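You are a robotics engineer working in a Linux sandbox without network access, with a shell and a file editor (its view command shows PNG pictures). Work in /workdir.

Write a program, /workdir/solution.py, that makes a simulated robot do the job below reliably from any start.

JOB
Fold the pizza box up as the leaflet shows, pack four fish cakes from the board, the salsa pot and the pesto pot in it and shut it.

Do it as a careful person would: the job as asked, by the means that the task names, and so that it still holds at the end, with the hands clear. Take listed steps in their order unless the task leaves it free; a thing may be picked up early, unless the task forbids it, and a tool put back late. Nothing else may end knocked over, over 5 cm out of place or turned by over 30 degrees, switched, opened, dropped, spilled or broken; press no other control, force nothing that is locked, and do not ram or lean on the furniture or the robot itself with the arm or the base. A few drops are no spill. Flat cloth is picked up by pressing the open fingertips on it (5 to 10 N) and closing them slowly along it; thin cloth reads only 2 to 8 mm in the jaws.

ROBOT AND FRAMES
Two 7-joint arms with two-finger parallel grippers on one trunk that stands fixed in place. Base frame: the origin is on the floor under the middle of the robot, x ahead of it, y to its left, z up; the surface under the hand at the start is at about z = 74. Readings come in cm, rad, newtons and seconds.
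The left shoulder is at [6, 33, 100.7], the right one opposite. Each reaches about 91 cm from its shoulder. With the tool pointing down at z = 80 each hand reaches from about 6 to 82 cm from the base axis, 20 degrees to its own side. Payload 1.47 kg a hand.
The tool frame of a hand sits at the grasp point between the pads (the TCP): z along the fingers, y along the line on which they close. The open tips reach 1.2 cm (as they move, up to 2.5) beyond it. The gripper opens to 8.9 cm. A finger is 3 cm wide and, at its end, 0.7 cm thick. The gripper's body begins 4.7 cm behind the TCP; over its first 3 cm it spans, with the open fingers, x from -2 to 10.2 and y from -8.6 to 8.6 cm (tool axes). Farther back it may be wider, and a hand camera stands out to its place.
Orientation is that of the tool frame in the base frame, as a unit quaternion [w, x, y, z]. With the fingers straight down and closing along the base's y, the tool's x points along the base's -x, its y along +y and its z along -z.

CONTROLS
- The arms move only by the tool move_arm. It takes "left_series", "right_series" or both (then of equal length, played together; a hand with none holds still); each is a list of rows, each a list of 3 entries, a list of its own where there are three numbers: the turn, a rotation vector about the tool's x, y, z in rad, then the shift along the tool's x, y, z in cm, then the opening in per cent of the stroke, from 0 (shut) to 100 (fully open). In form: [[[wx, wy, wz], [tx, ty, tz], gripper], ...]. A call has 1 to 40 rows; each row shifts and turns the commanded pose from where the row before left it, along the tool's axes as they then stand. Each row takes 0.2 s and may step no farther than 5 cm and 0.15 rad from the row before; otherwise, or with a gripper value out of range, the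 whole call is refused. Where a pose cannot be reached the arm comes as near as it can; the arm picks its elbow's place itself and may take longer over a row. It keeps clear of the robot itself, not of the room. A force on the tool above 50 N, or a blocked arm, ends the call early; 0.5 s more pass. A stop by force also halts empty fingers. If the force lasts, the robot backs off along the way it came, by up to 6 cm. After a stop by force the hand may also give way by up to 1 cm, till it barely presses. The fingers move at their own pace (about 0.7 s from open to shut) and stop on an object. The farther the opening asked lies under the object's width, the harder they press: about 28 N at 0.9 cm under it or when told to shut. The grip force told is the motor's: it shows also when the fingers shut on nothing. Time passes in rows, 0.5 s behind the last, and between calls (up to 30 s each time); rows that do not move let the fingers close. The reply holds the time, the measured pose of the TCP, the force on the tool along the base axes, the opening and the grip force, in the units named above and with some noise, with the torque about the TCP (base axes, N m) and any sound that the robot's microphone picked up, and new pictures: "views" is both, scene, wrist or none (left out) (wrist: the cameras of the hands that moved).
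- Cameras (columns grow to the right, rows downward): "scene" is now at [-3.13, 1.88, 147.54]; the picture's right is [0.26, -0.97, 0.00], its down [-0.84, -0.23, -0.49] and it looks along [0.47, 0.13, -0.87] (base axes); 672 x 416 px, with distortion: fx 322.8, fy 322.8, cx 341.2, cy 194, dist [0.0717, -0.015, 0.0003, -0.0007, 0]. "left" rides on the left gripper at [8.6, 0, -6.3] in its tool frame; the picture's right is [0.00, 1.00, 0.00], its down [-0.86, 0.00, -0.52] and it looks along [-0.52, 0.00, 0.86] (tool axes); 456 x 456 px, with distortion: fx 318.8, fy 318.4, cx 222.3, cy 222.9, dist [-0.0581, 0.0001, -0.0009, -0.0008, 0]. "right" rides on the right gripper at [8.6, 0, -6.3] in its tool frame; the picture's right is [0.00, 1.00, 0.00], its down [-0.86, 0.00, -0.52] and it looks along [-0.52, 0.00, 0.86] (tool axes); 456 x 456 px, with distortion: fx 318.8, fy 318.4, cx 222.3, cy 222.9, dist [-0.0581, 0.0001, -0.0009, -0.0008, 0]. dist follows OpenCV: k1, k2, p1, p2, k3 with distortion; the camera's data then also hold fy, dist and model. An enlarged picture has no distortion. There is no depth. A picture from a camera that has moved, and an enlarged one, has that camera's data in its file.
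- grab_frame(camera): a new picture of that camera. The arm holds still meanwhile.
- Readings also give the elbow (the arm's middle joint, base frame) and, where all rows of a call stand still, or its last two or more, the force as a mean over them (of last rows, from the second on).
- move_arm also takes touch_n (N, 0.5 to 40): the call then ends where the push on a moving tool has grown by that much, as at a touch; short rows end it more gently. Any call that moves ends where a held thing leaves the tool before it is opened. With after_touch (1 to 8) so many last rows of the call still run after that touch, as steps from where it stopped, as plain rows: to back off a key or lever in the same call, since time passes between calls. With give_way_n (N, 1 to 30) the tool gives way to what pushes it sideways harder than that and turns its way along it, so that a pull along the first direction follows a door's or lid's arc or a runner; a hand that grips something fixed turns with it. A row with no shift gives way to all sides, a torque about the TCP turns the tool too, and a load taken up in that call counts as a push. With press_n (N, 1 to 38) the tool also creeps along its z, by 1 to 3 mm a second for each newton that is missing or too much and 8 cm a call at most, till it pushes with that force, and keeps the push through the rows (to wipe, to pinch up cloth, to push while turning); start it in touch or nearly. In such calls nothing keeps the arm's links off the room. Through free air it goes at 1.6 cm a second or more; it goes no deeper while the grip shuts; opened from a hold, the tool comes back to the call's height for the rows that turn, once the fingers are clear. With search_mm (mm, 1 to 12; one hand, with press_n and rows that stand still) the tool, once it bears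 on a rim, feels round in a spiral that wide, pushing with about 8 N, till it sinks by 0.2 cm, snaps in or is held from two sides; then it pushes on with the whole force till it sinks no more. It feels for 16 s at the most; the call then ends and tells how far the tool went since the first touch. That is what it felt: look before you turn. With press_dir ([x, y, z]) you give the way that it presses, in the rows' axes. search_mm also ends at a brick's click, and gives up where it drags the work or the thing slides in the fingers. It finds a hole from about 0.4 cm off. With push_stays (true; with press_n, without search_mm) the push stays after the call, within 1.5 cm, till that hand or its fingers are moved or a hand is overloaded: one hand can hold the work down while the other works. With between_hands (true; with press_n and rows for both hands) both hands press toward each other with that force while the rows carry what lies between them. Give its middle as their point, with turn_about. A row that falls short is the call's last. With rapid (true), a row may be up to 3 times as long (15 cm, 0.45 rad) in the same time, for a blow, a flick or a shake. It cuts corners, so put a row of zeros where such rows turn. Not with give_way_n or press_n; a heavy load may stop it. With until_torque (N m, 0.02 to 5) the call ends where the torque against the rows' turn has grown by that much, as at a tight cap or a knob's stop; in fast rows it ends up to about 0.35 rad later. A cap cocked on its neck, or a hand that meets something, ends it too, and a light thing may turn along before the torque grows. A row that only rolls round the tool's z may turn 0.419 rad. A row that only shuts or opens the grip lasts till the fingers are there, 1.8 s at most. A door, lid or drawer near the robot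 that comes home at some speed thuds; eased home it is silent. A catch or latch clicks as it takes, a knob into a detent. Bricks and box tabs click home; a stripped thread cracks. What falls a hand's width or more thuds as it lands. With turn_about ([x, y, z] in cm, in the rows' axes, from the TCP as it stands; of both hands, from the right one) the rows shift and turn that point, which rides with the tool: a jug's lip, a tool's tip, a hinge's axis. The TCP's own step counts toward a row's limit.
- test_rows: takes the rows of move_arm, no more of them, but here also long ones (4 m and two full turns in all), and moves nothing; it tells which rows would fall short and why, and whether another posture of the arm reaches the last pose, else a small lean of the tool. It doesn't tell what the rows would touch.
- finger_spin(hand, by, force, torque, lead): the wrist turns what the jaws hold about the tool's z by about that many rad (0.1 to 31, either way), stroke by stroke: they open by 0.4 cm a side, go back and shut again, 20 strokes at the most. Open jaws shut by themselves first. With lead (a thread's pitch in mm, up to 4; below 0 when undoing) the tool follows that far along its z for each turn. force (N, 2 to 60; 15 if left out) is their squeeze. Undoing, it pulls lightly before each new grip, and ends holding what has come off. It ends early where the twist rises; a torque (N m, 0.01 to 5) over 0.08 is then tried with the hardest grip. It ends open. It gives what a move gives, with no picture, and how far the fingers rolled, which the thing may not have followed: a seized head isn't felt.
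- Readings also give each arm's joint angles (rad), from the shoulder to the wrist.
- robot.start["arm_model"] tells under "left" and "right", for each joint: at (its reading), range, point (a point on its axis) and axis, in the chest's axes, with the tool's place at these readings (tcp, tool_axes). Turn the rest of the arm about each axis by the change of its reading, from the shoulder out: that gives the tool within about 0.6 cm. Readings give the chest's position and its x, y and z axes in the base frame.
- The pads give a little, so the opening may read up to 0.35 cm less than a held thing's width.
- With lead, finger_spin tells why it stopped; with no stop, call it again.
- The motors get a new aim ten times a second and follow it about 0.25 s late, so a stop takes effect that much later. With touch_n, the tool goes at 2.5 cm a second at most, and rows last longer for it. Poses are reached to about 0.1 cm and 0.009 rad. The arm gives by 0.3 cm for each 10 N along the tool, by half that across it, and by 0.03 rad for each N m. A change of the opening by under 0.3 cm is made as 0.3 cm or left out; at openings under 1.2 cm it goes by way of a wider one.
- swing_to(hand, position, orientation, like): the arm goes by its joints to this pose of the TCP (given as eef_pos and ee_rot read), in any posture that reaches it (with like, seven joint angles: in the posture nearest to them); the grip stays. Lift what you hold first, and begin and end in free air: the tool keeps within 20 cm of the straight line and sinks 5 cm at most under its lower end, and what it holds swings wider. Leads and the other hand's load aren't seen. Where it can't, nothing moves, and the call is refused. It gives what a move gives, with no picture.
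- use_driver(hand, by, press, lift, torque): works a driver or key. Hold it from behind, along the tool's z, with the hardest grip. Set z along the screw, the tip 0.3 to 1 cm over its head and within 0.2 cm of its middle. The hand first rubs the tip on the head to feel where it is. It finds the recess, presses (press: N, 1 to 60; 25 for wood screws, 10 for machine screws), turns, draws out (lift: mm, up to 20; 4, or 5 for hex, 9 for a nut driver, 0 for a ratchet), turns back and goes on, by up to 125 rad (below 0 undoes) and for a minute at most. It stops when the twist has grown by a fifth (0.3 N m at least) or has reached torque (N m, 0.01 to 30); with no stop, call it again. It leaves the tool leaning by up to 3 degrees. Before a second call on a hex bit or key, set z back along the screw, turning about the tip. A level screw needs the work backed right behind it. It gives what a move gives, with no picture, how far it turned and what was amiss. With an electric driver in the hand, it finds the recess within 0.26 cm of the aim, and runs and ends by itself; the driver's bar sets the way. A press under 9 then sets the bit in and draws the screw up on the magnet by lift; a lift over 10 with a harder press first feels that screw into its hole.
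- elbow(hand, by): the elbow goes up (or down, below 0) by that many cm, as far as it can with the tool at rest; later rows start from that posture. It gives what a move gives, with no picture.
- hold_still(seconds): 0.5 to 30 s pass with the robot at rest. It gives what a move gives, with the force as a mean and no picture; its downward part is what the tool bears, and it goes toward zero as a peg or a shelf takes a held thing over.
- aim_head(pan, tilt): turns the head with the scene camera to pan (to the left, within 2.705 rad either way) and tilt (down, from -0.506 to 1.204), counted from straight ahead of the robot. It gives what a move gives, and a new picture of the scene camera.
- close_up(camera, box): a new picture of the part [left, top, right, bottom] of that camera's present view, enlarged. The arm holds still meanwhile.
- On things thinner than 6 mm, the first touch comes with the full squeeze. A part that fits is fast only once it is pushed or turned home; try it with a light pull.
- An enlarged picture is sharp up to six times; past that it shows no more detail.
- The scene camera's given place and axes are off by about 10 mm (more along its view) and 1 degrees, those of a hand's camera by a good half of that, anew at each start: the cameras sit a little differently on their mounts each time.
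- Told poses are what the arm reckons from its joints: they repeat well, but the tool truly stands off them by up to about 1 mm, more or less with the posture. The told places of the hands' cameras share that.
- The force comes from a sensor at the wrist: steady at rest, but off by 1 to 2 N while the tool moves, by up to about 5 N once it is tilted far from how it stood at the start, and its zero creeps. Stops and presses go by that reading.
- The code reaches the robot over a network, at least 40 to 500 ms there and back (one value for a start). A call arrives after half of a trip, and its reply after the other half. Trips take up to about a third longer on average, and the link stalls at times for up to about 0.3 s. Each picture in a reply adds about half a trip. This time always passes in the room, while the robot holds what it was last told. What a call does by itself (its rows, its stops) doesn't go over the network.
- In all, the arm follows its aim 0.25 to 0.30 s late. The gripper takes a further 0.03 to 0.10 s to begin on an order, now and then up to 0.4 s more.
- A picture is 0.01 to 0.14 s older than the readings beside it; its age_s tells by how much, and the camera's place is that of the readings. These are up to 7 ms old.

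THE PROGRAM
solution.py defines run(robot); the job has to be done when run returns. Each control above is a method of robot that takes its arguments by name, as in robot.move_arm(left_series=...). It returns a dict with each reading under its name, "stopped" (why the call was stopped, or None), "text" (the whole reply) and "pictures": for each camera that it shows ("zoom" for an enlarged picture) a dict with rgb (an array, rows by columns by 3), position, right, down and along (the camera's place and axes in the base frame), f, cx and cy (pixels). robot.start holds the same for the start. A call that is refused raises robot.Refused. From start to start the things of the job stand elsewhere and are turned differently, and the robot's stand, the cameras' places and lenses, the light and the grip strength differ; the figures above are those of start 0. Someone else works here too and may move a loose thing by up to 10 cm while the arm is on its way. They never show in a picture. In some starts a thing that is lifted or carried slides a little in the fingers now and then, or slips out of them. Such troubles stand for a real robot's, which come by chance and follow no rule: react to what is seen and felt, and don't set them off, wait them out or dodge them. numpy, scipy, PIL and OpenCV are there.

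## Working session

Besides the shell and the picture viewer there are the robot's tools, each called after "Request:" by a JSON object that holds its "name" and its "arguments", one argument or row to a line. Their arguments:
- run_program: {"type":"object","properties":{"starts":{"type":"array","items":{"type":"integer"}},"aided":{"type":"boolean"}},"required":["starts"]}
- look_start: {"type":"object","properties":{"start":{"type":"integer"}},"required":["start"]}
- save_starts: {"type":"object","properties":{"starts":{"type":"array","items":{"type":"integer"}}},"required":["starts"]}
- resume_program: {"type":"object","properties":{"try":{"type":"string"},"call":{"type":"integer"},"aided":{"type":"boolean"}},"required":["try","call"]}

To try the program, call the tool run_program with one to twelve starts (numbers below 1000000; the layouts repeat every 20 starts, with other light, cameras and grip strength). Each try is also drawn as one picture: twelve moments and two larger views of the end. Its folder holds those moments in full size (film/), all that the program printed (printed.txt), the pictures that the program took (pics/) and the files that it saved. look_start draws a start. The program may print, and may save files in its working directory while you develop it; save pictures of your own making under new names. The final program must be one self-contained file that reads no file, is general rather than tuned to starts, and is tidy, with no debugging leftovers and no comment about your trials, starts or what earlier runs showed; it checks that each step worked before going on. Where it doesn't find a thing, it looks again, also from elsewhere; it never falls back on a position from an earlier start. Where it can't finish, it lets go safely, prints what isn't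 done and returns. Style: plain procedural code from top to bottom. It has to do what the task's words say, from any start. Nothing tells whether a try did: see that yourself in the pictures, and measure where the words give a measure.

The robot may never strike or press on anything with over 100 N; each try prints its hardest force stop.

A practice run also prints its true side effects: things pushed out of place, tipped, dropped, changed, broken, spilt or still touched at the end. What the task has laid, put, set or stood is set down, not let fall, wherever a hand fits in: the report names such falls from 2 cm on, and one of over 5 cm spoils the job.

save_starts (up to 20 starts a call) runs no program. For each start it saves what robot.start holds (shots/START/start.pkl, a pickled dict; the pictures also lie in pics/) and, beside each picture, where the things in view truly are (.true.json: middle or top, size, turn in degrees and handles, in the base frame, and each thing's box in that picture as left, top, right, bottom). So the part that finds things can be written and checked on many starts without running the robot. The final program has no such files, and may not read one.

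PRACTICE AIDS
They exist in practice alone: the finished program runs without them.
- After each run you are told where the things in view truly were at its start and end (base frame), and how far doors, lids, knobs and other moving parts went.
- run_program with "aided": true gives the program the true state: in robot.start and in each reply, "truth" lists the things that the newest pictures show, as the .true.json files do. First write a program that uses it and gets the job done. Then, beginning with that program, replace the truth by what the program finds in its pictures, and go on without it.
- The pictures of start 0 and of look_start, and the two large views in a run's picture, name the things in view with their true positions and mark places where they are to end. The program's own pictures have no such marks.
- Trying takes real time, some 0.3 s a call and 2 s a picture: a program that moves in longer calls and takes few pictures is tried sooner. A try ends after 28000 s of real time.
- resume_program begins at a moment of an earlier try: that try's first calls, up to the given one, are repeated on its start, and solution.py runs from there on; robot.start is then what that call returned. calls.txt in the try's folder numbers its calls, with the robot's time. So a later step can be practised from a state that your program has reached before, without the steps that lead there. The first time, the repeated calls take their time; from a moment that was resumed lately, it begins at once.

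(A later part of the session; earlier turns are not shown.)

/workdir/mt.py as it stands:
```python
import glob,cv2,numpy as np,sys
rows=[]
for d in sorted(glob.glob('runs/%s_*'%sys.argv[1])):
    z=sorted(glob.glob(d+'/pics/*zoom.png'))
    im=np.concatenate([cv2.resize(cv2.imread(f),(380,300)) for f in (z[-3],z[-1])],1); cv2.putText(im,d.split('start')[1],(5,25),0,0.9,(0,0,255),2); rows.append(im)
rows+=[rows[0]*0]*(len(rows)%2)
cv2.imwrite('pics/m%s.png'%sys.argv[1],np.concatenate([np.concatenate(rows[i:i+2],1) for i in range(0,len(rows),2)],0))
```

View /workdir/pics/m124.png

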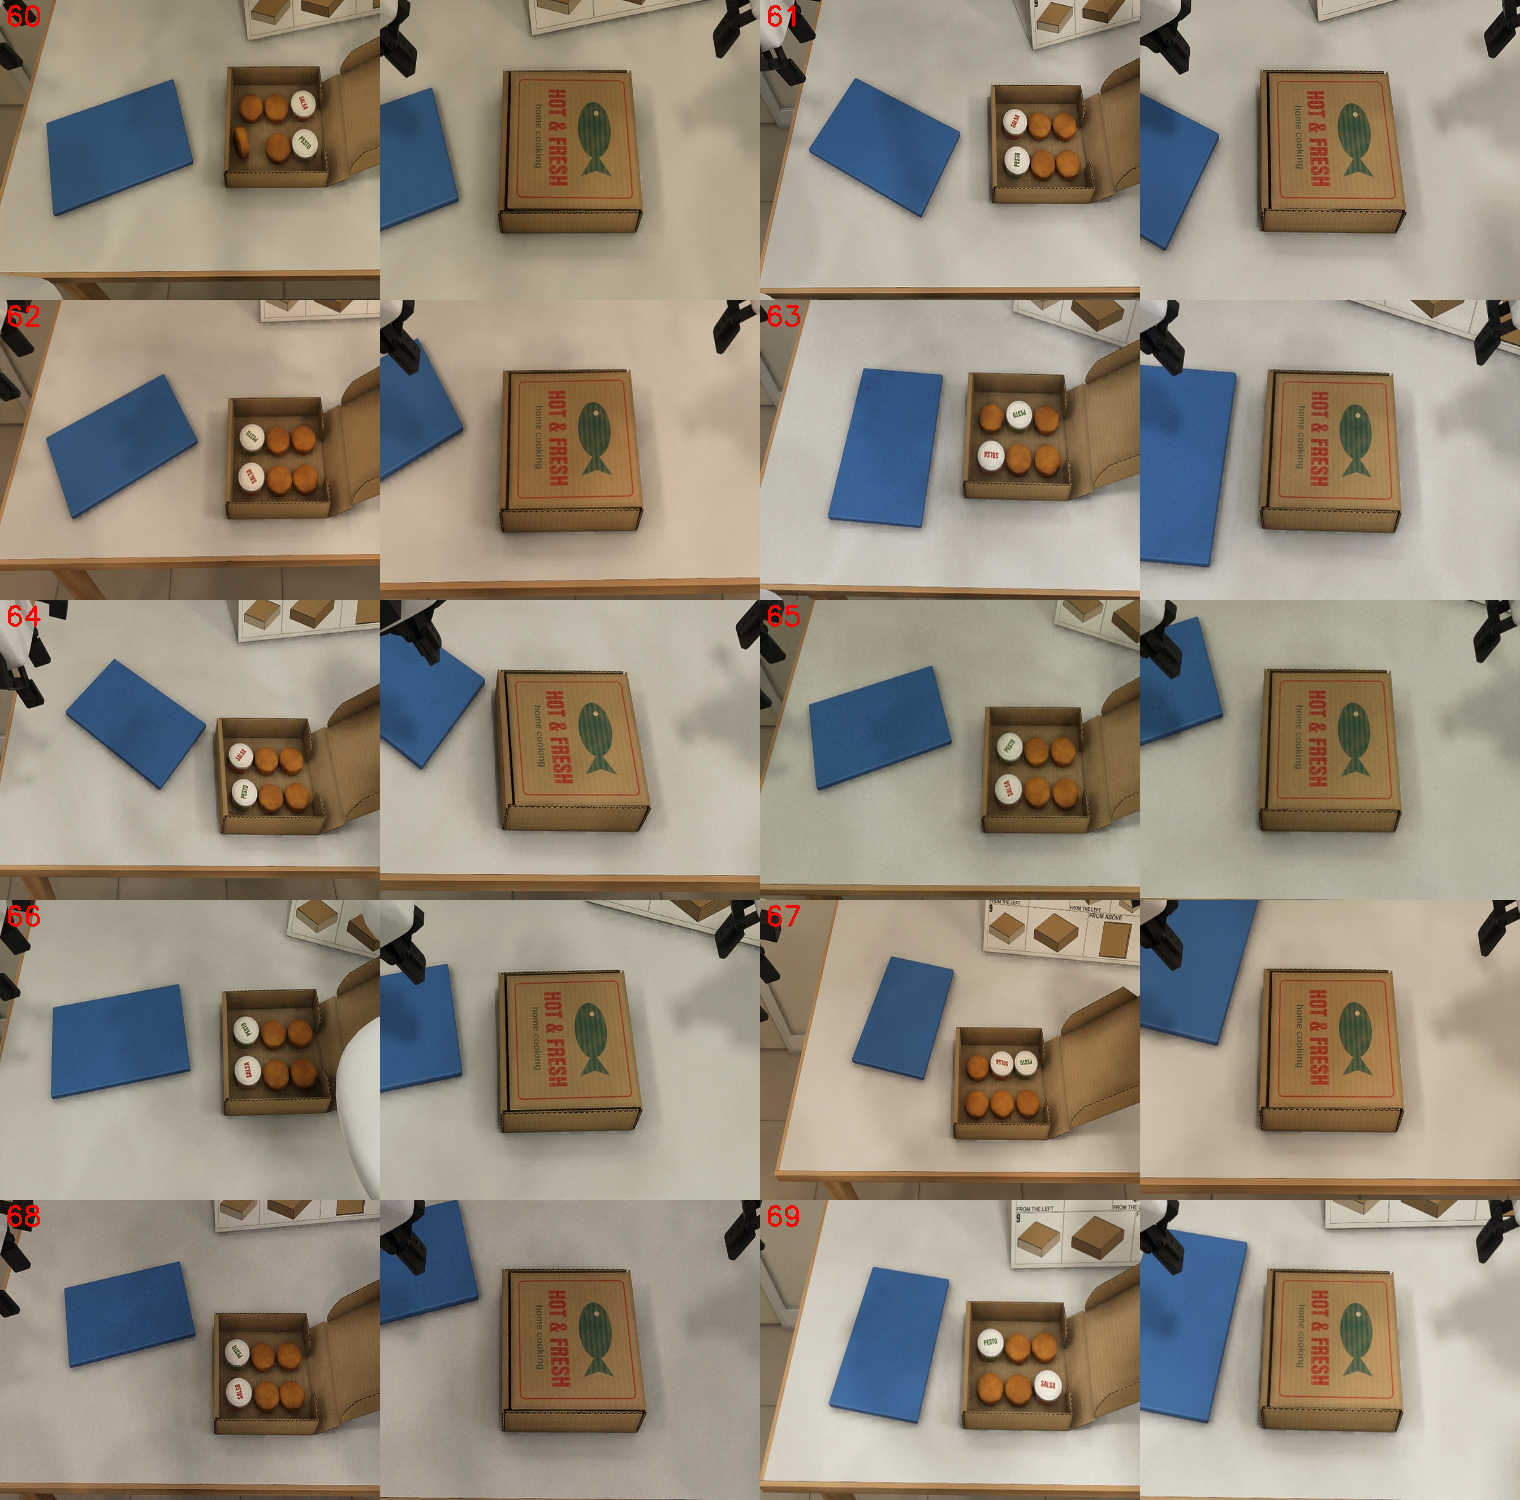

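Request:
{"name": "run_program", "arguments": {
  "starts": [80,84,85,87,70,72,74,75,77,79]
}}

```text
start 80: the program ran to its end; ended at 681 s after 359 calls; force stops 0; side effects: none; picture: runs/129_start80/film.png
truly, at the start (base frame, cm): pizza box middle [36.3, -8.8, 74.1], turned -178.0 degrees; fish cake middle [44.7, 29.6, 76.2], turned 169.0 degrees; pizza box inside top [36.3, -9.0, 74.3], turned -178.0 degrees; fish cake middle [34.0, 35.1, 76.2], turned 19.0 degrees; fish cake middle [36.8, 26.9, 76.2], turned 119.0 degrees; fish cake middle [41.9, 37.8, 76.2], turned 69.0 degrees; salsa pot middle [39.7, 18.4, 76.5], turned -161.0 degrees; pesto pot middle [47.6, 21.1, 76.5], turned -141.0 degrees; pizza box left front ear middle [47.8, 3.9, 74.1], turned to -0.0 degrees (shut 90.0, open 0.0); pizza box left side middle [48.3, -8.4, 74.1], turned to 0.0 degrees (shut 90.0, open 0.0); pizza box front wall middle [35.8, 3.2, 74.1], turned to -0.0 degrees (shut 90.0, open 0.0); pizza box wall top middle [35.7, 6.0, 74.1], turned to -0.0 degrees (shut 90.0, open 0.0); pizza box inner wall middle [35.6, 8.7, 74.1], turned to 0.0 degrees (shut 90.0, open 0.0); pizza box left back ear middle [48.8, -20.4, 74.1], turned to 0.0 degrees (shut 90.0, open 0.0); pizza box right front ear middle [23.8, 2.9, 74.1], turned to -0.0 degrees (shut 90.0, open 0.0); pizza box back wall middle [36.8, -20.9, 74.1], turned to -0.0 degrees (shut 90.0, open 0.0)
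truly, at the end (base frame, cm): pizza box middle [42.9, -3.9, 74.1], turned 180.0 degrees; fish cake middle [39.2, 1.2, 75.3], turned 68.0 degrees; pizza box wall top middle [42.9, 5.5, 79.0], turned to 81.9 degrees (shut 90.0, open 0.0); pizza box front wall middle [42.9, 5.8, 76.6], turned to 89.5 degrees (shut 90.0, open 0.0); pizza box inner wall middle [42.9, 5.1, 76.7], turned to 97.2 degrees (shut 90.0, open 0.0); pizza box lid flap middle [42.9, 4.7, 76.9], turned to 86.7 degrees (shut 90.0, open 0.0); pizza box back wall middle [42.9, -13.6, 76.6], turned to 87.4 degrees (shut 90.0, open 0.0); board middle [40.9, 28.1, 74.6], turned -161.0 degrees; pizza box left back ear middle [49.8, -13.2, 76.5], turned to 89.4 degrees (shut 90.0, open 0.0); pizza box lid middle [42.9, -4.6, 78.9], turned to 93.0 degrees (shut 90.0, open 0.0); pizza box right lid wing middle [33.8, -4.2, 77.0], turned to 94.8 degrees (shut 90.0, open 0.0); pizza box left lid wing middle [52.1, -4.3, 77.0], turned to 89.9 degrees (shut 90.0, open 0.0); pizza box right side middle [33.2, -3.8, 76.6], turned to 90.3 degrees (shut 90.0, open 0.0); pizza box left side middle [52.5, -3.9, 76.6], turned to 90.1 degrees (shut 90.0, open 0.0); box leaflet middle [75.6, -16.7, 87.3], turned -79.0 degrees
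truly, parts that move: pizza box left front ear turns from 90 (shut) to 0 (open) degrees: -0 at the start, -39.9 to 152.2 on the way, 89.6 at the end; pizza box left side turns from 90 (shut) to 0 (open) degrees: 0 at the start, 0 to 149.6 on the way, 90.1 at the end; pizza box front wall turns from 90 (shut) to 0 (open) degrees: -0 at the start, -0 to 90.6 on the way, 89.5 at the end; pizza box wall top turns from 90 (shut) to 0 (open) degrees: -0 at the start, -0 to 97.9 on the way, 81.9 at the end; pizza box inner wall turns from 90 (shut) to 0 (open) degrees: 0 at the start, -1.8 to 109.2 on the way, 97.2 at the end; pizza box left back ear turns from 90 (shut) to 0 (open) degrees: 0 at the start, -39.8 to 153.1 on the way, 89.4 at the end; pizza box right front ear turns from 90 (shut) to 0 (open) degrees: -0 at the start, -22.9 to 151.7 on the way, 89.6 at the end; pizza box back wall turns from 90 (shut) to 0 (open) degrees: -0 at the start, -0.2 to 90.5 on the way, 87.4 at the end
The box is folded, packed and shut.

start 84: the program ran to its end; ended at 737 s after 365 calls; force stops 0; side effects: none; picture: runs/129_start84/film.png
truly, at the start (base frame, cm): pizza box middle [50.4, -31.0, 74.1], turned -177.0 degrees; fish cake middle [55.0, 1.9, 76.2], turned -167.0 degrees; pizza box inside top [50.4, -31.2, 74.3], turned -177.0 degrees; fish cake middle [61.7, -3.2, 76.2], turned 143.0 degrees; fish cake middle [60.2, 8.7, 76.2], turned -67.0 degrees; fish cake middle [66.9, 3.6, 76.2], turned -117.0 degrees; salsa pot middle [72.4, 10.8, 76.5], turned -37.0 degrees; pesto pot middle [65.7, 15.8, 76.5], turned -17.0 degrees; pizza box right front ear middle [37.7, -19.4, 74.1], turned to -0.0 degrees (shut 90.0, open 0.0); pizza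 box front wall middle [49.7, -18.9, 74.1], turned to -0.0 degrees (shut 90.0, open 0.0); pizza box wall top middle [49.6, -16.2, 74.1], turned to -0.0 degrees (shut 90.0, open 0.0); pizza box right side middle [38.3, -31.7, 74.1], turned to 0.0 degrees (shut 90.0, open 0.0); pizza box inner wall middle [49.4, -13.5, 74.1], turned to 0.0 degrees (shut 90.0, open 0.0); pizza box left front ear middle [61.8, -18.1, 74.1], turned to -0.0 degrees (shut 90.0, open 0.0); pizza box right back ear middle [39.0, -43.7, 74.1], turned to 0.0 degrees (shut 90.0, open 0.0); pizza box left side middle [62.4, -30.3, 74.1], turned to 0.0 degrees (shut 90.0, open 0.0)
truly, at the end (base frame, cm): pizza box middle [50.5, -20.5, 74.1], turned -180.0 degrees; pesto pot middle [46.7, -15.4, 75.6], turned -12.0 degrees; pizza box wall top middle [50.5, -11.1, 79.0], turned to 81.0 degrees (shut 90.0, open 0.0); pizza box front wall middle [50.5, -10.8, 76.6], turned to 89.5 degrees (shut 90.0, open 0.0); pizza box inner wall middle [50.5, -11.5, 76.7], turned to 98.1 degrees (shut 90.0, open 0.0); pizza box lid flap middle [50.5, -12.0, 76.9], turned to 86.8 degrees (shut 90.0, open 0.0); pizza box back wall middle [50.5, -30.3, 76.6], turned to 87.4 degrees (shut 90.0, open 0.0); pizza box right front ear middle [43.8, -11.2, 76.5], turned to 89.6 degrees (shut 90.0, open 0.0); pizza box left back ear middle [57.5, -29.8, 76.6], turned to 89.5 degrees (shut 90.0, open 0.0); board middle [63.7, 6.3, 74.6], turned -37.0 degrees; pizza box lid middle [50.5, -21.2, 78.9], turned to 92.9 degrees (shut 90.0, open 0.0); pizza box left lid wing middle [59.7, -20.9, 77.0], turned to 89.8 degrees (shut 90.0, open 0.0); pizza box right lid wing middle [41.4, -20.9, 77.0], turned to 93.6 degrees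 (shut 90.0, open 0.0); pizza box left side middle [60.2, -20.5, 76.6], turned to 89.2 degrees (shut 90.0, open 0.0); pizza box right side middle [40.9, -20.5, 76.6], turned to 90.5 degrees (shut 90.0, open 0.0)
truly, parts that move: pizza box right front ear turns from 90 (shut) to 0 (open) degrees: -0 at the start, -21 to 151.5 on the way, 89.6 at the end; pizza box front wall turns from 90 (shut) to 0 (open) degrees: -0 at the start, -0 to 90.5 on the way, 89.5 at the end; pizza box wall top turns from 90 (shut) to 0 (open) degrees: -0 at the start, -0 to 98 on the way, 81 at the end; pizza box right side turns from 90 (shut) to 0 (open) degrees: 0 at the start, 0 to 143.6 on the way, 90.5 at the end; pizza box inner wall turns from 90 (shut) to 0 (open) degrees: 0 at the start, -1.4 to 109.2 on the way, 98.1 at the end; pizza box left front ear turns from 90 (shut) to 0 (open) degrees: -0 at the start, -27.9 to 149.2 on the way, 89.6 at the end; pizza box right back ear turns from 90 (shut) to 0 (open) degrees: 0 at the start, -21 to 158.9 on the way, 89.4 at the end; pizza box left side turns from 90 (shut) to 0 (open) degrees: 0 at the start, 0 to 146.6 on the way, 89.2 at the end
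The box is folded, packed and shut.

start 85: the program ran to its end; ended at 778 s after 369 calls; force stops 0; side effects: none; picture: runs/129_start85/film.png
truly, at the start (base frame, cm): pizza box middle [42.5, -14.2, 74.1], turned 156.0 degrees; fish cake middle [48.5, 26.5, 76.2], turned -11.0 degrees; pizza box inside top [42.4, -14.3, 74.3], turned 156.0 degrees; fish cake middle [51.4, 18.4, 76.2], turned -111.0 degrees; fish cake middle [59.3, 21.2, 76.2], turned -161.0 degrees; fish cake middle [56.4, 29.3, 76.2], turned -61.0 degrees; salsa pot middle [53.4, 37.8, 76.5], turned 19.0 degrees; pesto pot middle [45.5, 35.0, 76.5], turned 39.0 degrees; pizza box front wall middle [47.4, -3.1, 74.1], turned to -0.0 degrees (shut 90.0, open 0.0); pizza box wall top middle [48.5, -0.6, 74.1], turned to -0.0 degrees (shut 90.0, open 0.0); pizza box inner wall middle [49.6, 1.8, 74.1], turned to 0.0 degrees (shut 90.0, open 0.0); board middle [52.4, 28.1, 74.6], turned 19.0 degrees; pizza box left front ear middle [58.5, -7.9, 74.1], turned to -0.0 degrees (shut 90.0, open 0.0); pizza box left side middle [53.5, -19.1, 74.1], turned to 0.0 degrees (shut 90.0, open 0.0); pizza box right front ear middle [36.4, 1.9, 74.1], turned to -0.0 degrees (shut 90.0, open 0.0); pizza box right side middle [31.5, -9.3, 74.1], turned to 0.0 degrees (shut 90.0, open 0.0)
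truly, at the end (base frame, cm): pizza box middle [42.9, -3.8, 74.1], turned 180.0 degrees; salsa pot middle [39.3, 1.5, 75.6], turned 20.0 degrees; pizza box wall top middle [42.9, 5.5, 79.0], turned to 81.4 degrees (shut 90.0, open 0.0); pizza box front wall middle [42.9, 5.9, 76.6], turned to 89.5 degrees (shut 90.0, open 0.0); pizza box inner wall middle [42.9, 5.2, 76.7], turned to 97.7 degrees (shut 90.0, open 0.0); pizza box lid flap middle [42.9, 4.7, 76.7], turned to 86.4 degrees (shut 90.0, open 0.0); pizza box back wall middle [42.8, -13.6, 76.6], turned to 87.4 degrees (shut 90.0, open 0.0); pizza box left front ear middle [49.7, 5.5, 76.6], turned to 89.6 degrees (shut 90.0, open 0.0); pizza box left back ear middle [49.8, -13.2, 76.6], turned to 89.6 degrees (shut 90.0, open 0.0); board middle [52.4, 28.1, 74.6], turned 19.0 degrees; pizza box lid middle [42.9, -4.5, 78.8], turned to 93.3 degrees (shut 90.0, open 0.0); pizza box right lid wing middle [33.9, -4.2, 76.9], turned to 96.5 degrees (shut 90.0, open 0.0); pizza box left lid wing middle [52.1, -4.3, 76.9], turned to 90.1 degrees (shut 90.0, open 0.0); pizza box right side middle [33.3, -3.7, 76.6], turned to 90.8 degrees (shut 90.0, open 0.0); pizza box left side middle [52.6, -3.9, 76.6], turned to 89.3 degrees (shut 90.0, open 0.0); box leaflet middle [78.0, -32.6, 87.3], turned -109.0 degrees
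truly, parts that move: pizza box front wall turns from 90 (shut) to 0 (open) degrees: -0 at the start, -0 to 90.6 on the way, 89.5 at the end; pizza box wall top turns from 90 (shut) to 0 (open) degrees: -0 at the start, -0 to 97.8 on the way, 81.4 at the end; pizza box inner wall turns from 90 (shut) to 0 (open) degrees: 0 at the start, -2.5 to 108.7 on the way, 97.7 at the end; pizza box left front ear turns from 90 (shut) to 0 (open) degrees: -0 at the start, -27.9 to 152.2 on the way, 89.6 at the end; pizza box left side turns from 90 (shut) to 0 (open) degrees: 0 at the start, 0 to 146.7 on the way, 89.3 at the end; pizza box right front ear turns from 90 (shut) to 0 (open) degrees: -0 at the start, -22.7 to 151.6 on the way, 89.6 at the end; pizza box right side turns from 90 (shut) to 0 (open) degrees: 0 at the start, 0 to 144.3 on the way, 90.8 at the end; pizza box lid flap turns from 90 (shut) to 0 (open) degrees: 0 at the start, 0 to 105.7 on the way, 86.4 at the end
The box is folded, packed and shut.

start 87: the program ran to its end; ended at 658 s after 362 calls; force stops 1, the hardest at 50 N; side effects: none; picture: runs/129_start87/film.png
truly, at the start (base frame, cm): pizza box middle [44.4, -9.7, 74.1], turned 164.0 degrees; fish cake middle [71.9, 18.7, 76.2], turned -103.0 degrees; pizza box inside top [44.4, -9.9, 74.3], turned 164.0 degrees; fish cake middle [61.7, 12.4, 76.2], turned 47.0 degrees; fish cake middle [70.0, 10.5, 76.2], turned -53.0 degrees; fish cake middle [63.5, 20.6, 76.2], turned -3.0 degrees; salsa pot middle [54.7, 22.6, 76.5], turned 77.0 degrees; pesto pot middle [52.9, 14.4, 76.5], turned 97.0 degrees; pizza box back wall middle [41.0, -21.3, 74.1], turned to -0.0 degrees (shut 90.0, open 0.0); pizza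 box left side middle [56.0, -13.1, 74.1], turned to 0.0 degrees (shut 90.0, open 0.0); pizza box right side middle [32.9, -6.3, 74.1], turned to 0.0 degrees (shut 90.0, open 0.0); pizza box front wall middle [47.8, 1.9, 74.1], turned to -0.0 degrees (shut 90.0, open 0.0); pizza box left back ear middle [52.6, -24.6, 74.1], turned to 0.0 degrees (shut 90.0, open 0.0); pizza box wall top middle [48.6, 4.5, 74.1], turned to -0.0 degrees (shut 90.0, open 0.0); pizza box right back ear middle [29.5, -17.8, 74.1], turned to 0.0 degrees (shut 90.0, open 0.0); pizza box left front ear middle [59.5, -1.4, 74.1], turned to -0.0 degrees (shut 90.0, open 0.0)
truly, at the end (base frame, cm): pizza box middle [45.3, -5.6, 74.1], turned 180.0 degrees; fish cake middle [41.5, -0.6, 75.3], turned -103.0 degrees; pizza box wall top middle [45.3, 3.8, 79.0], turned to 81.2 degrees (shut 90.0, open 0.0); pizza box front wall middle [45.3, 4.1, 76.6], turned to 89.5 degrees (shut 90.0, open 0.0); pizza box inner wall middle [45.3, 3.4, 76.7], turned to 97.9 degrees (shut 90.0, open 0.0); pizza box lid flap middle [45.3, 3.0, 76.8], turned to 86.7 degrees (shut 90.0, open 0.0); pizza box back wall middle [45.3, -15.3, 76.6], turned to 87.4 degrees (shut 90.0, open 0.0); pizza box left back ear middle [52.3, -14.9, 76.6], turned to 89.6 degrees (shut 90.0, open 0.0); board middle [62.4, 16.6, 74.6], turned 77.0 degrees; pizza box lid middle [45.3, -6.3, 78.9], turned to 93.0 degrees (shut 90.0, open 0.0); pizza box left lid wing middle [54.5, -6.0, 77.0], turned to 90.0 degrees (shut 90.0, open 0.0); pizza box right lid wing middle [36.3, -5.9, 77.0], turned to 95.2 degrees (shut 90.0, open 0.0); pizza box left side middle [55.0, -5.6, 76.6], turned to 89.3 degrees (shut 90.0, open 0.0);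 pizza box right side middle [35.7, -5.5, 76.6], turned to 90.2 degrees (shut 90.0, open 0.0); box leaflet middle [87.1, -24.1, 87.3], turned -96.0 degrees
truly, parts that move: pizza box back wall turns from 90 (shut) to 0 (open) degrees: -0 at the start, -0.1 to 90.5 on the way, 87.4 at the end; pizza box left side turns from 90 (shut) to 0 (open) degrees: 0 at the start, 0 to 148.2 on the way, 89.3 at the end; pizza box right side turns from 90 (shut) to 0 (open) degrees: 0 at the start, 0 to 144.4 on the way, 90.2 at the end; pizza box front wall turns from 90 (shut) to 0 (open) degrees: -0 at the start, -0 to 90.8 on the way, 89.5 at the end; pizza box left back ear turns from 90 (shut) to 0 (open) degrees: 0 at the start, -33.9 to 153.3 on the way, 89.6 at the end; pizza box wall top turns from 90 (shut) to 0 (open) degrees: -0 at the start, -1.2 to 98.3 on the way, 81.2 at the end; pizza box right back ear turns from 90 (shut) to 0 (open) degrees: 0 at the start, -22.9 to 158.5 on the way, 89.4 at the end; pizza box left front ear turns from 90 (shut) to 0 (open) degrees: -0 at the start, -34 to 153 on the way, 89.6 at the end
The box is folded, packed and shut.

start 70: the program ran to its end; ended at 815 s after 399 calls; force stops 0; side effects: none; picture: runs/129_start70/film.png
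truly, at the start (base frame, cm): pizza box middle [38.4, -14.9, 74.1], turned 173.0 degrees; fish cake middle [40.4, 28.4, 76.2], turned 100.0 degrees; pizza box inside top [38.3, -15.0, 74.3], turned 173.0 degrees; fish cake middle [35.0, 22.0, 76.2], turned 50.0 degrees; fish cake middle [47.0, 22.9, 76.2], turned -160.0 degrees; fish cake middle [41.6, 16.5, 76.2], turned 150.0 degrees; salsa pot middle [48.5, 10.7, 76.5], turned -130.0 degrees; pesto pot middle [53.9, 17.1, 76.5], turned -110.0 degrees; pizza box left side middle [50.3, -16.3, 74.1], turned to 0.0 degrees (shut 90.0, open 0.0); pizza box front wall middle [39.8, -2.9, 74.1], turned to -0.0 degrees (shut 90.0, open 0.0); pizza box left front ear middle [51.8, -4.1, 74.1], turned to -0.0 degrees (shut 90.0, open 0.0); pizza box wall top middle [40.1, -0.2, 74.1], turned to -0.0 degrees (shut 90.0, open 0.0); pizza box inner wall middle [40.4, 2.5, 74.1], turned to 0.0 degrees (shut 90.0, open 0.0); pizza box left back ear middle [48.9, -28.2, 74.1], turned to 0.0 degrees (shut 90.0, open 0.0); pizza box back wall middle [36.9, -26.9, 74.1], turned to -0.0 degrees (shut 90.0, open 0.0); pizza box right side middle [26.4, -13.4, 74.1], turned to 0.0 degrees (shut 90.0, open 0.0)
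truly, at the end (base frame, cm): pizza box middle [43.1, -10.0, 74.1], turned 179.0 degrees; fish cake middle [39.6, -4.7, 75.3], turned -34.0 degrees; pizza box wall top middle [43.2, -0.6, 79.0], turned to 81.7 degrees (shut 90.0, open 0.0); pizza box front wall middle [43.2, -0.3, 76.6], turned to 89.5 degrees (shut 90.0, open 0.0); pizza box inner wall middle [43.2, -1.0, 76.7], turned to 97.3 degrees (shut 90.0, open 0.0); board middle [44.5, 19.6, 74.6], turned -130.0 degrees; pizza box lid flap middle [43.2, -1.5, 76.9], turned to 86.8 degrees (shut 90.0, open 0.0); pizza box back wall middle [43.0, -19.8, 76.6], turned to 87.4 degrees (shut 90.0, open 0.0); pizza box right front ear middle [36.5, -0.6, 76.5], turned to 89.6 degrees (shut 90.0, open 0.0); pizza box left back ear middle [50.0, -19.4, 76.6], turned to 89.6 degrees (shut 90.0, open 0.0); pizza box lid middle [43.1, -10.7, 78.9], turned to 92.9 degrees (shut 90.0, open 0.0); pizza box right lid wing middle [34.1, -10.3, 77.0], turned to 95.4 degrees (shut 90.0, open 0.0); pizza box left lid wing middle [52.3, -10.5, 77.0], turned to 90.0 degrees (shut 90.0, open 0.0); pizza box right side middle [33.5, -9.9, 76.6], turned to 91.5 degrees (shut 90.0, open 0.0); pizza box left side middle [52.8, -10.1, 76.6], turned to 89.3 degrees (shut 90.0, open 0.0); box leaflet middle [82.4, -33.5, 87.3], turned -80.0 degrees
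truly, parts that move: pizza box left side turns from 90 (shut) to 0 (open) degrees: 0 at the start, 0 to 146.2 on the way, 89.3 at the end; pizza box front wall turns from 90 (shut) to 0 (open) degrees: -0 at the start, -0 to 90.6 on the way, 89.5 at the end; pizza box left front ear turns from 90 (shut) to 0 (open) degrees: -0 at the start, -27.9 to 153.2 on the way, 89.6 at the end; pizza box wall top turns from 90 (shut) to 0 (open) degrees: -0 at the start, -0 to 97.4 on the way, 81.7 at the end; pizza box inner wall turns from 90 (shut) to 0 (open) degrees: 0 at the start, -2.5 to 109.1 on the way, 97.3 at the end; pizza box left back ear turns from 90 (shut) to 0 (open) degrees: 0 at the start, -27.9 to 154.5 on the way, 89.6 at the end; pizza box back wall turns from 90 (shut) to 0 (open) degrees: -0 at the start, -0 to 90.5 on the way, 87.4 at the end; pizza box right side turns from 90 (shut) to 0 (open) degrees: 0 at the start, 0 to 144.8 on the way, 91.5 at the end
The box is folded, packed and shut.

start 72: the program ran to its end; ended at 752 s after 377 calls; force stops 0; side effects: none; picture: runs/129_start72/film.png
truly, at the start (base frame, cm): pizza box middle [47.1, -17.2, 74.1], turned -166.0 degrees; fish cake middle [52.2, 13.6, 76.2], turned -177.0 degrees; pizza box inside top [47.1, -17.3, 74.3], turned -166.0 degrees; fish cake middle [64.2, 13.4, 76.2], turned -127.0 degrees; fish cake middle [58.0, 7.5, 76.2], turned 133.0 degrees; fish cake middle [58.5, 19.5, 76.2], turned -77.0 degrees; salsa pot middle [70.8, 19.6, 76.5], turned -47.0 degrees; pesto pot middle [65.0, 25.7, 76.5], turned -27.0 degrees; pizza box front wall middle [44.3, -5.4, 74.1], turned to -0.0 degrees (shut 90.0, open 0.0); pizza box right side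 middle [35.3, -20.0, 74.1], turned to 0.0 degrees (shut 90.0, open 0.0); pizza box wall top middle [43.6, -2.8, 74.1], turned to -0.0 degrees (shut 90.0, open 0.0); pizza box right front ear middle [32.5, -8.1, 74.1], turned to -0.0 degrees (shut 90.0, open 0.0); pizza box inner wall middle [43.0, -0.2, 74.1], turned to 0.0 degrees (shut 90.0, open 0.0); pizza box left side middle [58.8, -14.4, 74.1], turned to 0.0 degrees (shut 90.0, open 0.0); pizza box back wall middle [49.9, -28.9, 74.1], turned to -0.0 degrees (shut 90.0, open 0.0); pizza box left front ear middle [55.9, -2.5, 74.1], turned to -0.0 degrees (shut 90.0, open 0.0)
truly, at the end (base frame, cm): pizza box middle [42.9, -6.8, 74.1], turned 180.0 degrees; pesto pot middle [39.5, -1.6, 75.6], turned -27.0 degrees; pizza box wall top middle [43.0, 2.6, 79.0], turned to 81.7 degrees (shut 90.0, open 0.0); pizza box front wall middle [43.0, 2.9, 76.6], turned to 89.5 degrees (shut 90.0, open 0.0); pizza box inner wall middle [43.0, 2.2, 76.7], turned to 97.3 degrees (shut 90.0, open 0.0); pizza box lid flap middle [43.0, 1.8, 76.8], turned to 86.6 degrees (shut 90.0, open 0.0); pizza box back wall middle [42.9, -16.5, 76.6], turned to 87.4 degrees (shut 90.0, open 0.0); pizza box left back ear middle [49.9, -16.2, 76.6], turned to 89.4 degrees (shut 90.0, open 0.0); pizza box lid middle [42.9, -7.5, 78.9], turned to 93.0 degrees (shut 90.0, open 0.0); board middle [61.5, 16.6, 74.6], turned -47.0 degrees; pizza box left lid wing middle [52.1, -7.2, 77.0], turned to 90.1 degrees (shut 90.0, open 0.0); pizza box right lid wing middle [33.9, -7.1, 77.0], turned to 95.4 degrees (shut 90.0, open 0.0); pizza box left side middle [52.6, -6.8, 76.6], turned to 89.5 degrees (shut 90.0, open 0.0); pizza box right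 side middle [33.4, -6.7, 76.6], turned to 91.5 degrees (shut 90.0, open 0.0); box leaflet middle [83.5, -30.7, 87.3], turned -76.0 degrees
truly, parts that move: pizza box front wall turns from 90 (shut) to 0 (open) degrees: -0 at the start, -0 to 90.5 on the way, 89.5 at the end; pizza box right side turns from 90 (shut) to 0 (open) degrees: 0 at the start, 0 to 144.5 on the way, 91.5 at the end; pizza box wall top turns from 90 (shut) to 0 (open) degrees: -0 at the start, -0 to 97.6 on the way, 81.7 at the end; pizza box right front ear turns from 90 (shut) to 0 (open) degrees: -0 at the start, -23.4 to 154.4 on the way, 89.6 at the end; pizza box inner wall turns from 90 (shut) to 0 (open) degrees: 0 at the start, -1.4 to 109.3 on the way, 97.3 at the end; pizza box left side turns from 90 (shut) to 0 (open) degrees: 0 at the start, 0 to 146.7 on the way, 89.5 at the end; pizza box back wall turns from 90 (shut) to 0 (open) degrees: -0 at the start, -0.1 to 90.5 on the way, 87.4 at the end; pizza box left front ear turns from 90 (shut) to 0 (open) degrees: -0 at the start, -27.9 to 151.1 on the way, 89.6 at the end
The box is folded, packed and shut.

start 74: the program ran to its end; ended at 707 s after 386 calls; force stops 0; side effects: none; picture: runs/129_start74/film.png
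truly, at the start (base frame, cm): pizza box middle [47.9, -25.5, 74.1], turned 153.0 degrees; fish cake middle [51.5, 6.7, 76.2], turned -153.0 degrees; pizza box inside top [47.9, -25.7, 74.3], turned 153.0 degrees; fish cake middle [49.0, 14.7, 76.2], turned -103.0 degrees; fish cake middle [43.2, 4.2, 76.2], turned 107.0 degrees; fish cake middle [40.8, 12.2, 76.2], turned 157.0 degrees; salsa pot middle [60.1, 9.3, 76.5], turned -73.0 degrees; pesto pot middle [57.6, 17.3, 76.5], turned -53.0 degrees; pizza box front wall middle [53.4, -14.7, 74.1], turned to -0.0 degrees (shut 90.0, open 0.0); pizza box wall top middle [54.6, -12.3, 74.1], turned to -0.0 degrees (shut 90.0, open 0.0); pizza box inner wall middle [55.8, -9.9, 74.1], turned to 0.0 degrees (shut 90.0, open 0.0); pizza box left front ear middle [64.2, -20.0, 74.1], turned to -0.0 degrees (shut 90.0, open 0.0); pizza box left side middle [58.7, -30.9, 74.1], turned to 0.0 degrees (shut 90.0, open 0.0); pizza box right front ear middle [42.7, -9.2, 74.1], turned to -0.0 degrees (shut 90.0, open 0.0); pizza box right side middle [37.2, -20.1, 74.1], turned to 0.0 degrees (shut 90.0, open 0.0); board middle [50.4, 10.7, 74.6], turned -73.0 degrees
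truly, at the end (base frame, cm): pizza box middle [45.5, -16.7, 74.1], turned 180.0 degrees; pesto pot middle [42.0, -11.3, 75.6], turned -53.0 degrees; pizza box wall top middle [45.6, -7.3, 79.0], turned to 81.6 degrees (shut 90.0, open 0.0); pizza box front wall middle [45.6, -7.0, 76.6], turned to 89.5 degrees (shut 90.0, open 0.0); board middle [50.4, 10.7, 74.6], turned -73.0 degrees; pizza box inner wall middle [45.6, -7.7, 76.7], turned to 97.5 degrees (shut 90.0, open 0.0); pizza box lid flap middle [45.6, -8.1, 76.9], turned to 86.7 degrees (shut 90.0, open 0.0); pizza box back wall middle [45.4, -26.4, 76.6], turned to 87.4 degrees (shut 90.0, open 0.0); pizza box right front ear middle [38.9, -7.3, 76.5], turned to 89.6 degrees (shut 90.0, open 0.0); pizza box left back ear middle [52.4, -26.1, 76.6], turned to 89.5 degrees (shut 90.0, open 0.0); pizza box lid middle [45.5, -17.4, 78.9], turned to 93.0 degrees (shut 90.0, open 0.0); pizza box right lid wing middle [36.4, -17.0, 77.0], turned to 93.7 degrees (shut 90.0, open 0.0); pizza box left lid wing middle [54.7, -17.1, 77.0], turned to 90.0 degrees (shut 90.0, open 0.0); pizza box right side middle [35.9, -16.6, 76.6], turned to 90.8 degrees (shut 90.0, open 0.0); pizza box left side middle [55.2, -16.7, 76.6], turned to 89.3 degrees (shut 90.0, open 0.0); box leaflet middle [78.8, -33.3, 87.3], turned -96.0 degrees
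truly, parts that move: pizza box front wall turns from 90 (shut) to 0 (open) degrees: -0 at the start, -0 to 90.5 on the way, 89.5 at the end; pizza box wall top turns from 90 (shut) to 0 (open) degrees: -0 at the start, -0 to 97.9 on the way, 81.6 at the end; pizza box inner wall turns from 90 (shut) to 0 (open) degrees: 0 at the start, -2 to 109 on the way, 97.5 at the end; pizza box left front ear turns from 90 (shut) to 0 (open) degrees: -0 at the start, -27.9 to 151.9 on the way, 89.6 at the end; pizza box left side turns from 90 (shut) to 0 (open) degrees: 0 at the start, 0 to 146.7 on the way, 89.3 at the end; pizza box right front ear turns from 90 (shut) to 0 (open) degrees: -0 at the start, -27.9 to 152.2 on the way, 89.6 at the end; pizza box right side turns from 90 (shut) to 0 (open) degrees: 0 at the start, 0 to 146.6 on the way, 90.8 at the end; pizza box lid turns from 90 (shut) to 0 (open) degrees: 0 at the start, -0.5 to 93 on the way, 93 at the end
The box is folded, packed and shut.

start 75: the program ran to its end; ended at 785 s after 384 calls; force stops 0; side effects: none; picture: runs/129_start75/film.png
truly, at the start (base frame, cm): pizza box middle [55.6, -19.3, 74.1], turned -177.0 degrees; fish cake middle [67.0, 23.5, 76.2], turned -7.0 degrees; pizza box inside top [55.7, -19.4, 74.3], turned -177.0 degrees; fish cake middle [55.2, 25.8, 76.2], turned 43.0 degrees; fish cake middle [59.8, 18.8, 76.2], turned 93.0 degrees; fish cake middle [62.4, 30.5, 76.2], turned -57.0 degrees; salsa pot middle [47.7, 20.8, 76.5], turned 123.0 degrees; pesto pot middle [52.3, 13.8, 76.5], turned 143.0 degrees; board middle [57.3, 22.2, 74.6], turned 123.0 degrees; pizza box right front ear middle [42.9, -7.7, 74.1], turned to -0.0 degrees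 (shut 90.0, open 0.0); pizza box right side middle [43.6, -20.0, 74.1], turned to 0.0 degrees (shut 90.0, open 0.0); pizza box front wall middle [54.9, -7.2, 74.1], turned to -0.0 degrees (shut 90.0, open 0.0); pizza box wall top middle [54.8, -4.5, 74.1], turned to -0.0 degrees (shut 90.0, open 0.0); pizza box inner wall middle [54.6, -1.8, 74.1], turned to 0.0 degrees (shut 90.0, open 0.0); pizza box right back ear middle [44.3, -32.0, 74.1], turned to 0.0 degrees (shut 90.0, open 0.0); pizza box back wall middle [56.4, -31.3, 74.1], turned to -0.0 degrees (shut 90.0, open 0.0)
truly, at the end (base frame, cm): pizza box middle [43.1, -6.3, 74.1], turned 180.0 degrees; fish cake middle [39.6, -1.2, 75.3], turned -57.0 degrees; pizza box wall top middle [43.1, 3.1, 79.0], turned to 81.3 degrees (shut 90.0, open 0.0); pizza box front wall middle [43.1, 3.4, 76.6], turned to 89.5 degrees (shut 90.0, open 0.0); pizza box inner wall middle [43.1, 2.7, 76.7], turned to 97.8 degrees (shut 90.0, open 0.0); pizza box lid flap middle [43.1, 2.3, 76.9], turned to 86.8 degrees (shut 90.0, open 0.0); pizza box back wall middle [43.1, -16.0, 76.6], turned to 87.4 degrees (shut 90.0, open 0.0); pizza box left back ear middle [50.0, -15.6, 76.6], turned to 89.4 degrees (shut 90.0, open 0.0); board middle [57.3, 22.2, 74.6], turned 123.0 degrees; pizza box lid middle [43.1, -7.0, 78.9], turned to 92.9 degrees (shut 90.0, open 0.0); pizza box right lid wing middle [34.0, -6.7, 77.0], turned to 94.5 degrees (shut 90.0, open 0.0); pizza box left lid wing middle [52.3, -6.7, 77.0], turned to 89.8 degrees (shut 90.0, open 0.0); pizza box left side middle [52.8, -6.3, 76.6], turned to 89.2 degrees (shut 90.0, open 0.0); pizza box right side middle [33.5, -6.3, 76.6], turned to 91.1 degrees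 (shut 90.0, open 0.0); box leaflet middle [82.4, -30.9, 87.3], turned -83.0 degrees
truly, parts that move: pizza box right front ear turns from 90 (shut) to 0 (open) degrees: -0 at the start, -27.9 to 152.6 on the way, 89.6 at the end; pizza box right side turns from 90 (shut) to 0 (open) degrees: 0 at the start, 0 to 146.5 on the way, 91.1 at the end; pizza box front wall turns from 90 (shut) to 0 (open) degrees: -0 at the start, -0 to 90.5 on the way, 89.5 at the end; pizza box wall top turns from 90 (shut) to 0 (open) degrees: -0 at the start, -0 to 97.5 on the way, 81.3 at the end; pizza box inner wall turns from 90 (shut) to 0 (open) degrees: 0 at the start, -2 to 109.3 on the way, 97.8 at the end; pizza box right back ear turns from 90 (shut) to 0 (open) degrees: 0 at the start, -27.9 to 159 on the way, 89.5 at the end; pizza box back wall turns from 90 (shut) to 0 (open) degrees: -0 at the start, -0.1 to 90.5 on the way, 87.4 at the end; pizza box right lid wing turns from 90 (shut) to 0 (open) degrees: 0 at the start, 0 to 160.3 on the way, 94.5 at the end
The box is folded, packed and shut.

start 77: the program ran to its end; ended at 702 s after 366 calls; force stops 0; side effects: none; picture: runs/129_start77/film.png
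truly, at the start (base frame, cm): pizza box middle [47.4, -23.0, 74.1], turned 180.0 degrees; fish cake middle [51.3, 32.8, 76.2], turned 12.0 degrees; pizza box inside top [47.4, -23.2, 74.3], turned 180.0 degrees; fish cake middle [61.3, 26.1, 76.2], turned 162.0 degrees; fish cake middle [53.0, 24.4, 76.2], turned 112.0 degrees; fish cake middle [59.5, 34.5, 76.2], turned 62.0 degrees; salsa pot middle [54.8, 15.6, 76.5], turned -168.0 degrees; pesto pot middle [63.1, 17.3, 76.5], turned -148.0 degrees; board middle [57.2, 25.0, 74.6], turned -168.0 degrees; pizza box wall top middle [47.5, -8.2, 74.1], turned to -0.0 degrees (shut 90.0, open 0.0); pizza box inner wall middle [47.6, -5.5, 74.1], turned to 0.0 degrees (shut 90.0, open 0.0); pizza box front wall middle [47.5, -11.0, 74.1], turned to -0.0 degrees (shut 90.0, open 0.0); pizza box right front ear middle [35.5, -10.7, 74.1], turned to -0.0 degrees (shut 90.0, open 0.0); pizza box left front ear middle [59.6, -10.9, 74.1], turned to -0.0 degrees (shut 90.0, open 0.0); pizza box right side middle [35.4, -23.0, 74.1], turned to 0.0 degrees (shut 90.0, open 0.0); pizza box left side middle [59.5, -23.1, 74.1], turned to 0.0 degrees (shut 90.0, open 0.0)
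truly, at the end (base frame, cm): pizza box middle [45.5, -4.8, 74.1], turned 180.0 degrees; fish cake middle [41.8, 0.2, 75.3], turned 62.0 degrees; pizza box wall top middle [45.5, 4.5, 79.0], turned to 81.3 degrees (shut 90.0, open 0.0); pizza box front wall middle [45.5, 4.9, 76.6], turned to 89.5 degrees (shut 90.0, open 0.0); pizza box inner wall middle [45.5, 4.2, 76.7], turned to 97.7 degrees (shut 90.0, open 0.0); pizza box lid flap middle [45.5, 3.7, 76.8], turned to 86.4 degrees (shut 90.0, open 0.0); pizza box back wall middle [45.4, -14.6, 76.6], turned to 87.4 degrees (shut 90.0, open 0.0); pizza box left back ear middle [52.4, -14.2, 76.6], turned to 89.4 degrees (shut 90.0, open 0.0); board middle [57.2, 25.0, 74.6], turned -168.0 degrees; pizza box lid middle [45.5, -5.5, 78.8], turned to 93.3 degrees (shut 90.0, open 0.0); pizza box right lid wing middle [36.4, -5.2, 77.0], turned to 94.7 degrees (shut 90.0, open 0.0); pizza box left lid wing middle [54.7, -5.3, 77.0], turned to 90.0 degrees (shut 90.0, open 0.0); pizza box right side middle [35.9, -4.8, 76.6], turned to 91.5 degrees (shut 90.0, open 0.0); pizza box left side middle [55.2, -4.9, 76.6], turned to 89.3 degrees (shut 90.0, open 0.0); box leaflet middle [83.8, -21.7, 87.3], turned -97.0 degrees
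truly, parts that move: pizza box wall top turns from 90 (shut) to 0 (open) degrees: -0 at the start, -1.3 to 98.2 on the way, 81.3 at the end; pizza box inner wall turns from 90 (shut) to 0 (open) degrees: 0 at the start, -1 to 109.1 on the way, 97.7 at the end; pizza box front wall turns from 90 (shut) to 0 (open) degrees: -0 at the start, -0 to 90.6 on the way, 89.5 at the end; pizza box right front ear turns from 90 (shut) to 0 (open) degrees: -0 at the start, -29.3 to 152.5 on the way, 89.6 at the end; pizza box left front ear turns from 90 (shut) to 0 (open) degrees: -0 at the start, -27.9 to 153.3 on the way, 89.6 at the end; pizza box right side turns from 90 (shut) to 0 (open) degrees: 0 at the start, 0 to 147.1 on the way, 91.5 at the end; pizza box left side turns from 90 (shut) to 0 (open) degrees: 0 at the start, 0 to 146.7 on the way, 89.3 at the end; pizza box right lid wing turns from 90 (shut) to 0 (open) degrees: 0 at the start, 0 to 161.2 on the way, 94.7 at the end
The box is folded, packed and shut.

start 79: the program ran to its end; ended at 679 s after 366 calls; force stops 0; side effects: none; picture: runs/129_start79/film.png
truly, at the start (base frame, cm): pizza box middle [38.3, -14.1, 74.1], turned -176.0 degrees; fish cake middle [43.6, 30.9, 76.2], turned -111.0 degrees; pizza box inside top [38.3, -14.2, 74.3], turned -176.0 degrees; fish cake middle [36.4, 21.2, 76.2], turned 99.0 degrees; fish cake middle [35.1, 29.5, 76.2], turned 149.0 degrees; fish cake middle [44.9, 22.6, 76.2], turned -161.0 degrees; salsa pot middle [53.8, 23.9, 76.5], turned -81.0 degrees; pesto pot middle [52.5, 32.2, 76.5], turned -61.0 degrees; pizza box front wall middle [37.4, -2.0, 74.1], turned to -0.0 degrees (shut 90.0, open 0.0); board middle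 [44.4, 26.7, 74.6], turned -81.0 degrees; pizza box wall top middle [37.3, 0.7, 74.1], turned to -0.0 degrees (shut 90.0, open 0.0); pizza box inner wall middle [37.1, 3.4, 74.1], turned to 0.0 degrees (shut 90.0, open 0.0); pizza box left front ear middle [49.5, -1.0, 74.1], turned to -0.0 degrees (shut 90.0, open 0.0); pizza box left side middle [50.3, -13.3, 74.1], turned to 0.0 degrees (shut 90.0, open 0.0); pizza box right front ear middle [25.4, -2.7, 74.1], turned to -0.0 degrees (shut 90.0, open 0.0); pizza box right side middle [26.2, -14.9, 74.1], turned to 0.0 degrees (shut 90.0, open 0.0)
truly, at the end (base frame, cm): pizza box middle [42.9, -3.9, 74.1], turned 180.0 degrees; pesto pot middle [39.3, 1.0, 75.6], turned -62.0 degrees; pizza box wall top middle [43.0, 5.5, 79.0], turned to 82.9 degrees (shut 90.0, open 0.0); pizza box front wall middle [43.0, 5.8, 76.6], turned to 89.4 degrees (shut 90.0, open 0.0); pizza box inner wall middle [43.0, 5.1, 76.7], turned to 96.2 degrees (shut 90.0, open 0.0); pizza box lid flap middle [43.0, 4.6, 76.8], turned to 86.5 degrees (shut 90.0, open 0.0); board middle [44.4, 26.7, 74.6], turned -81.0 degrees; pizza box back wall middle [42.9, -13.7, 76.6], turned to 87.4 degrees (shut 90.0, open 0.0); pizza box left back ear middle [49.9, -13.3, 76.6], turned to 89.5 degrees (shut 90.0, open 0.0); pizza box lid middle [42.9, -4.6, 78.9], turned to 93.1 degrees (shut 90.0, open 0.0); box leaflet middle [68.8, -26.4, 87.3], turned -94.0 degrees; pizza box right lid wing middle [33.9, -4.3, 77.0], turned to 95.5 degrees (shut 90.0, open 0.0); pizza box left lid wing middle [52.1, -4.3, 77.0], turned to 90.1 degrees (shut 90.0, open 0.0); pizza box right side middle [33.3, -3.9, 76.6], turned to 91.4 degrees (shut 90.0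, open 0.0); pizza box left side middle [52.6, -3.9, 76.6], turned to 89.3 degrees (shut 90.0, open 0.0)
truly, parts that move: pizza box front wall turns from 90 (shut) to 0 (open) degrees: -0 at the start, -0 to 90.5 on the way, 89.4 at the end; pizza box wall top turns from 90 (shut) to 0 (open) degrees: -0 at the start, -0.2 to 97.9 on the way, 82.9 at the end; pizza box inner wall turns from 90 (shut) to 0 (open) degrees: 0 at the start, -2 to 109.1 on the way, 96.2 at the end; pizza box left front ear turns from 90 (shut) to 0 (open) degrees: -0 at the start, -27.9 to 152.6 on the way, 89.6 at the end; pizza box left side turns from 90 (shut) to 0 (open) degrees: 0 at the start, 0 to 146.5 on the way, 89.3 at the end; pizza box right front ear turns from 90 (shut) to 0 (open) degrees: -0 at the start, -27.9 to 152.9 on the way, 89.6 at the end; pizza box right side turns from 90 (shut) to 0 (open) degrees: 0 at the start, 0 to 146.7 on the way, 91.4 at the end; pizza box lid flap turns from 90 (shut) to 0 (open) degrees: 0 at the start, 0 to 107.9 on the way, 86.5 at the end
The box is folded, packed and shut.
```

```bash
cd /workdir && cmp solution.py old/solution_129.py && echo same && python3 mt.py 129; ls pics/m129.png; wc solution.py; ls | head -80
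```

```text
same
pics/m129.png
 1370  8452 66238 solution.py
__pycache__
armdist.py
att.py
b.sh
base.py
build.py
c.sh
chat.py
col.py
e1.py
fake.py
g.sh
grip.py
hold4.py
ikfit.py
kin.py
lay.py
lib.py
mont.py
mt.py
off.py
old
ov.py
pics
r.sh
reach.py
runs
s4.sh
shots
solution.py
src
st.sh
start0
sum.py
swv.py
t1.py
t_ear.py
v4.py
vt.py
vt2.py
vt3.py
x.py
x1.py
x2.py
x3.py
x4.py
x5.py
x6.py
x7.py
x8.py
x9.py
```

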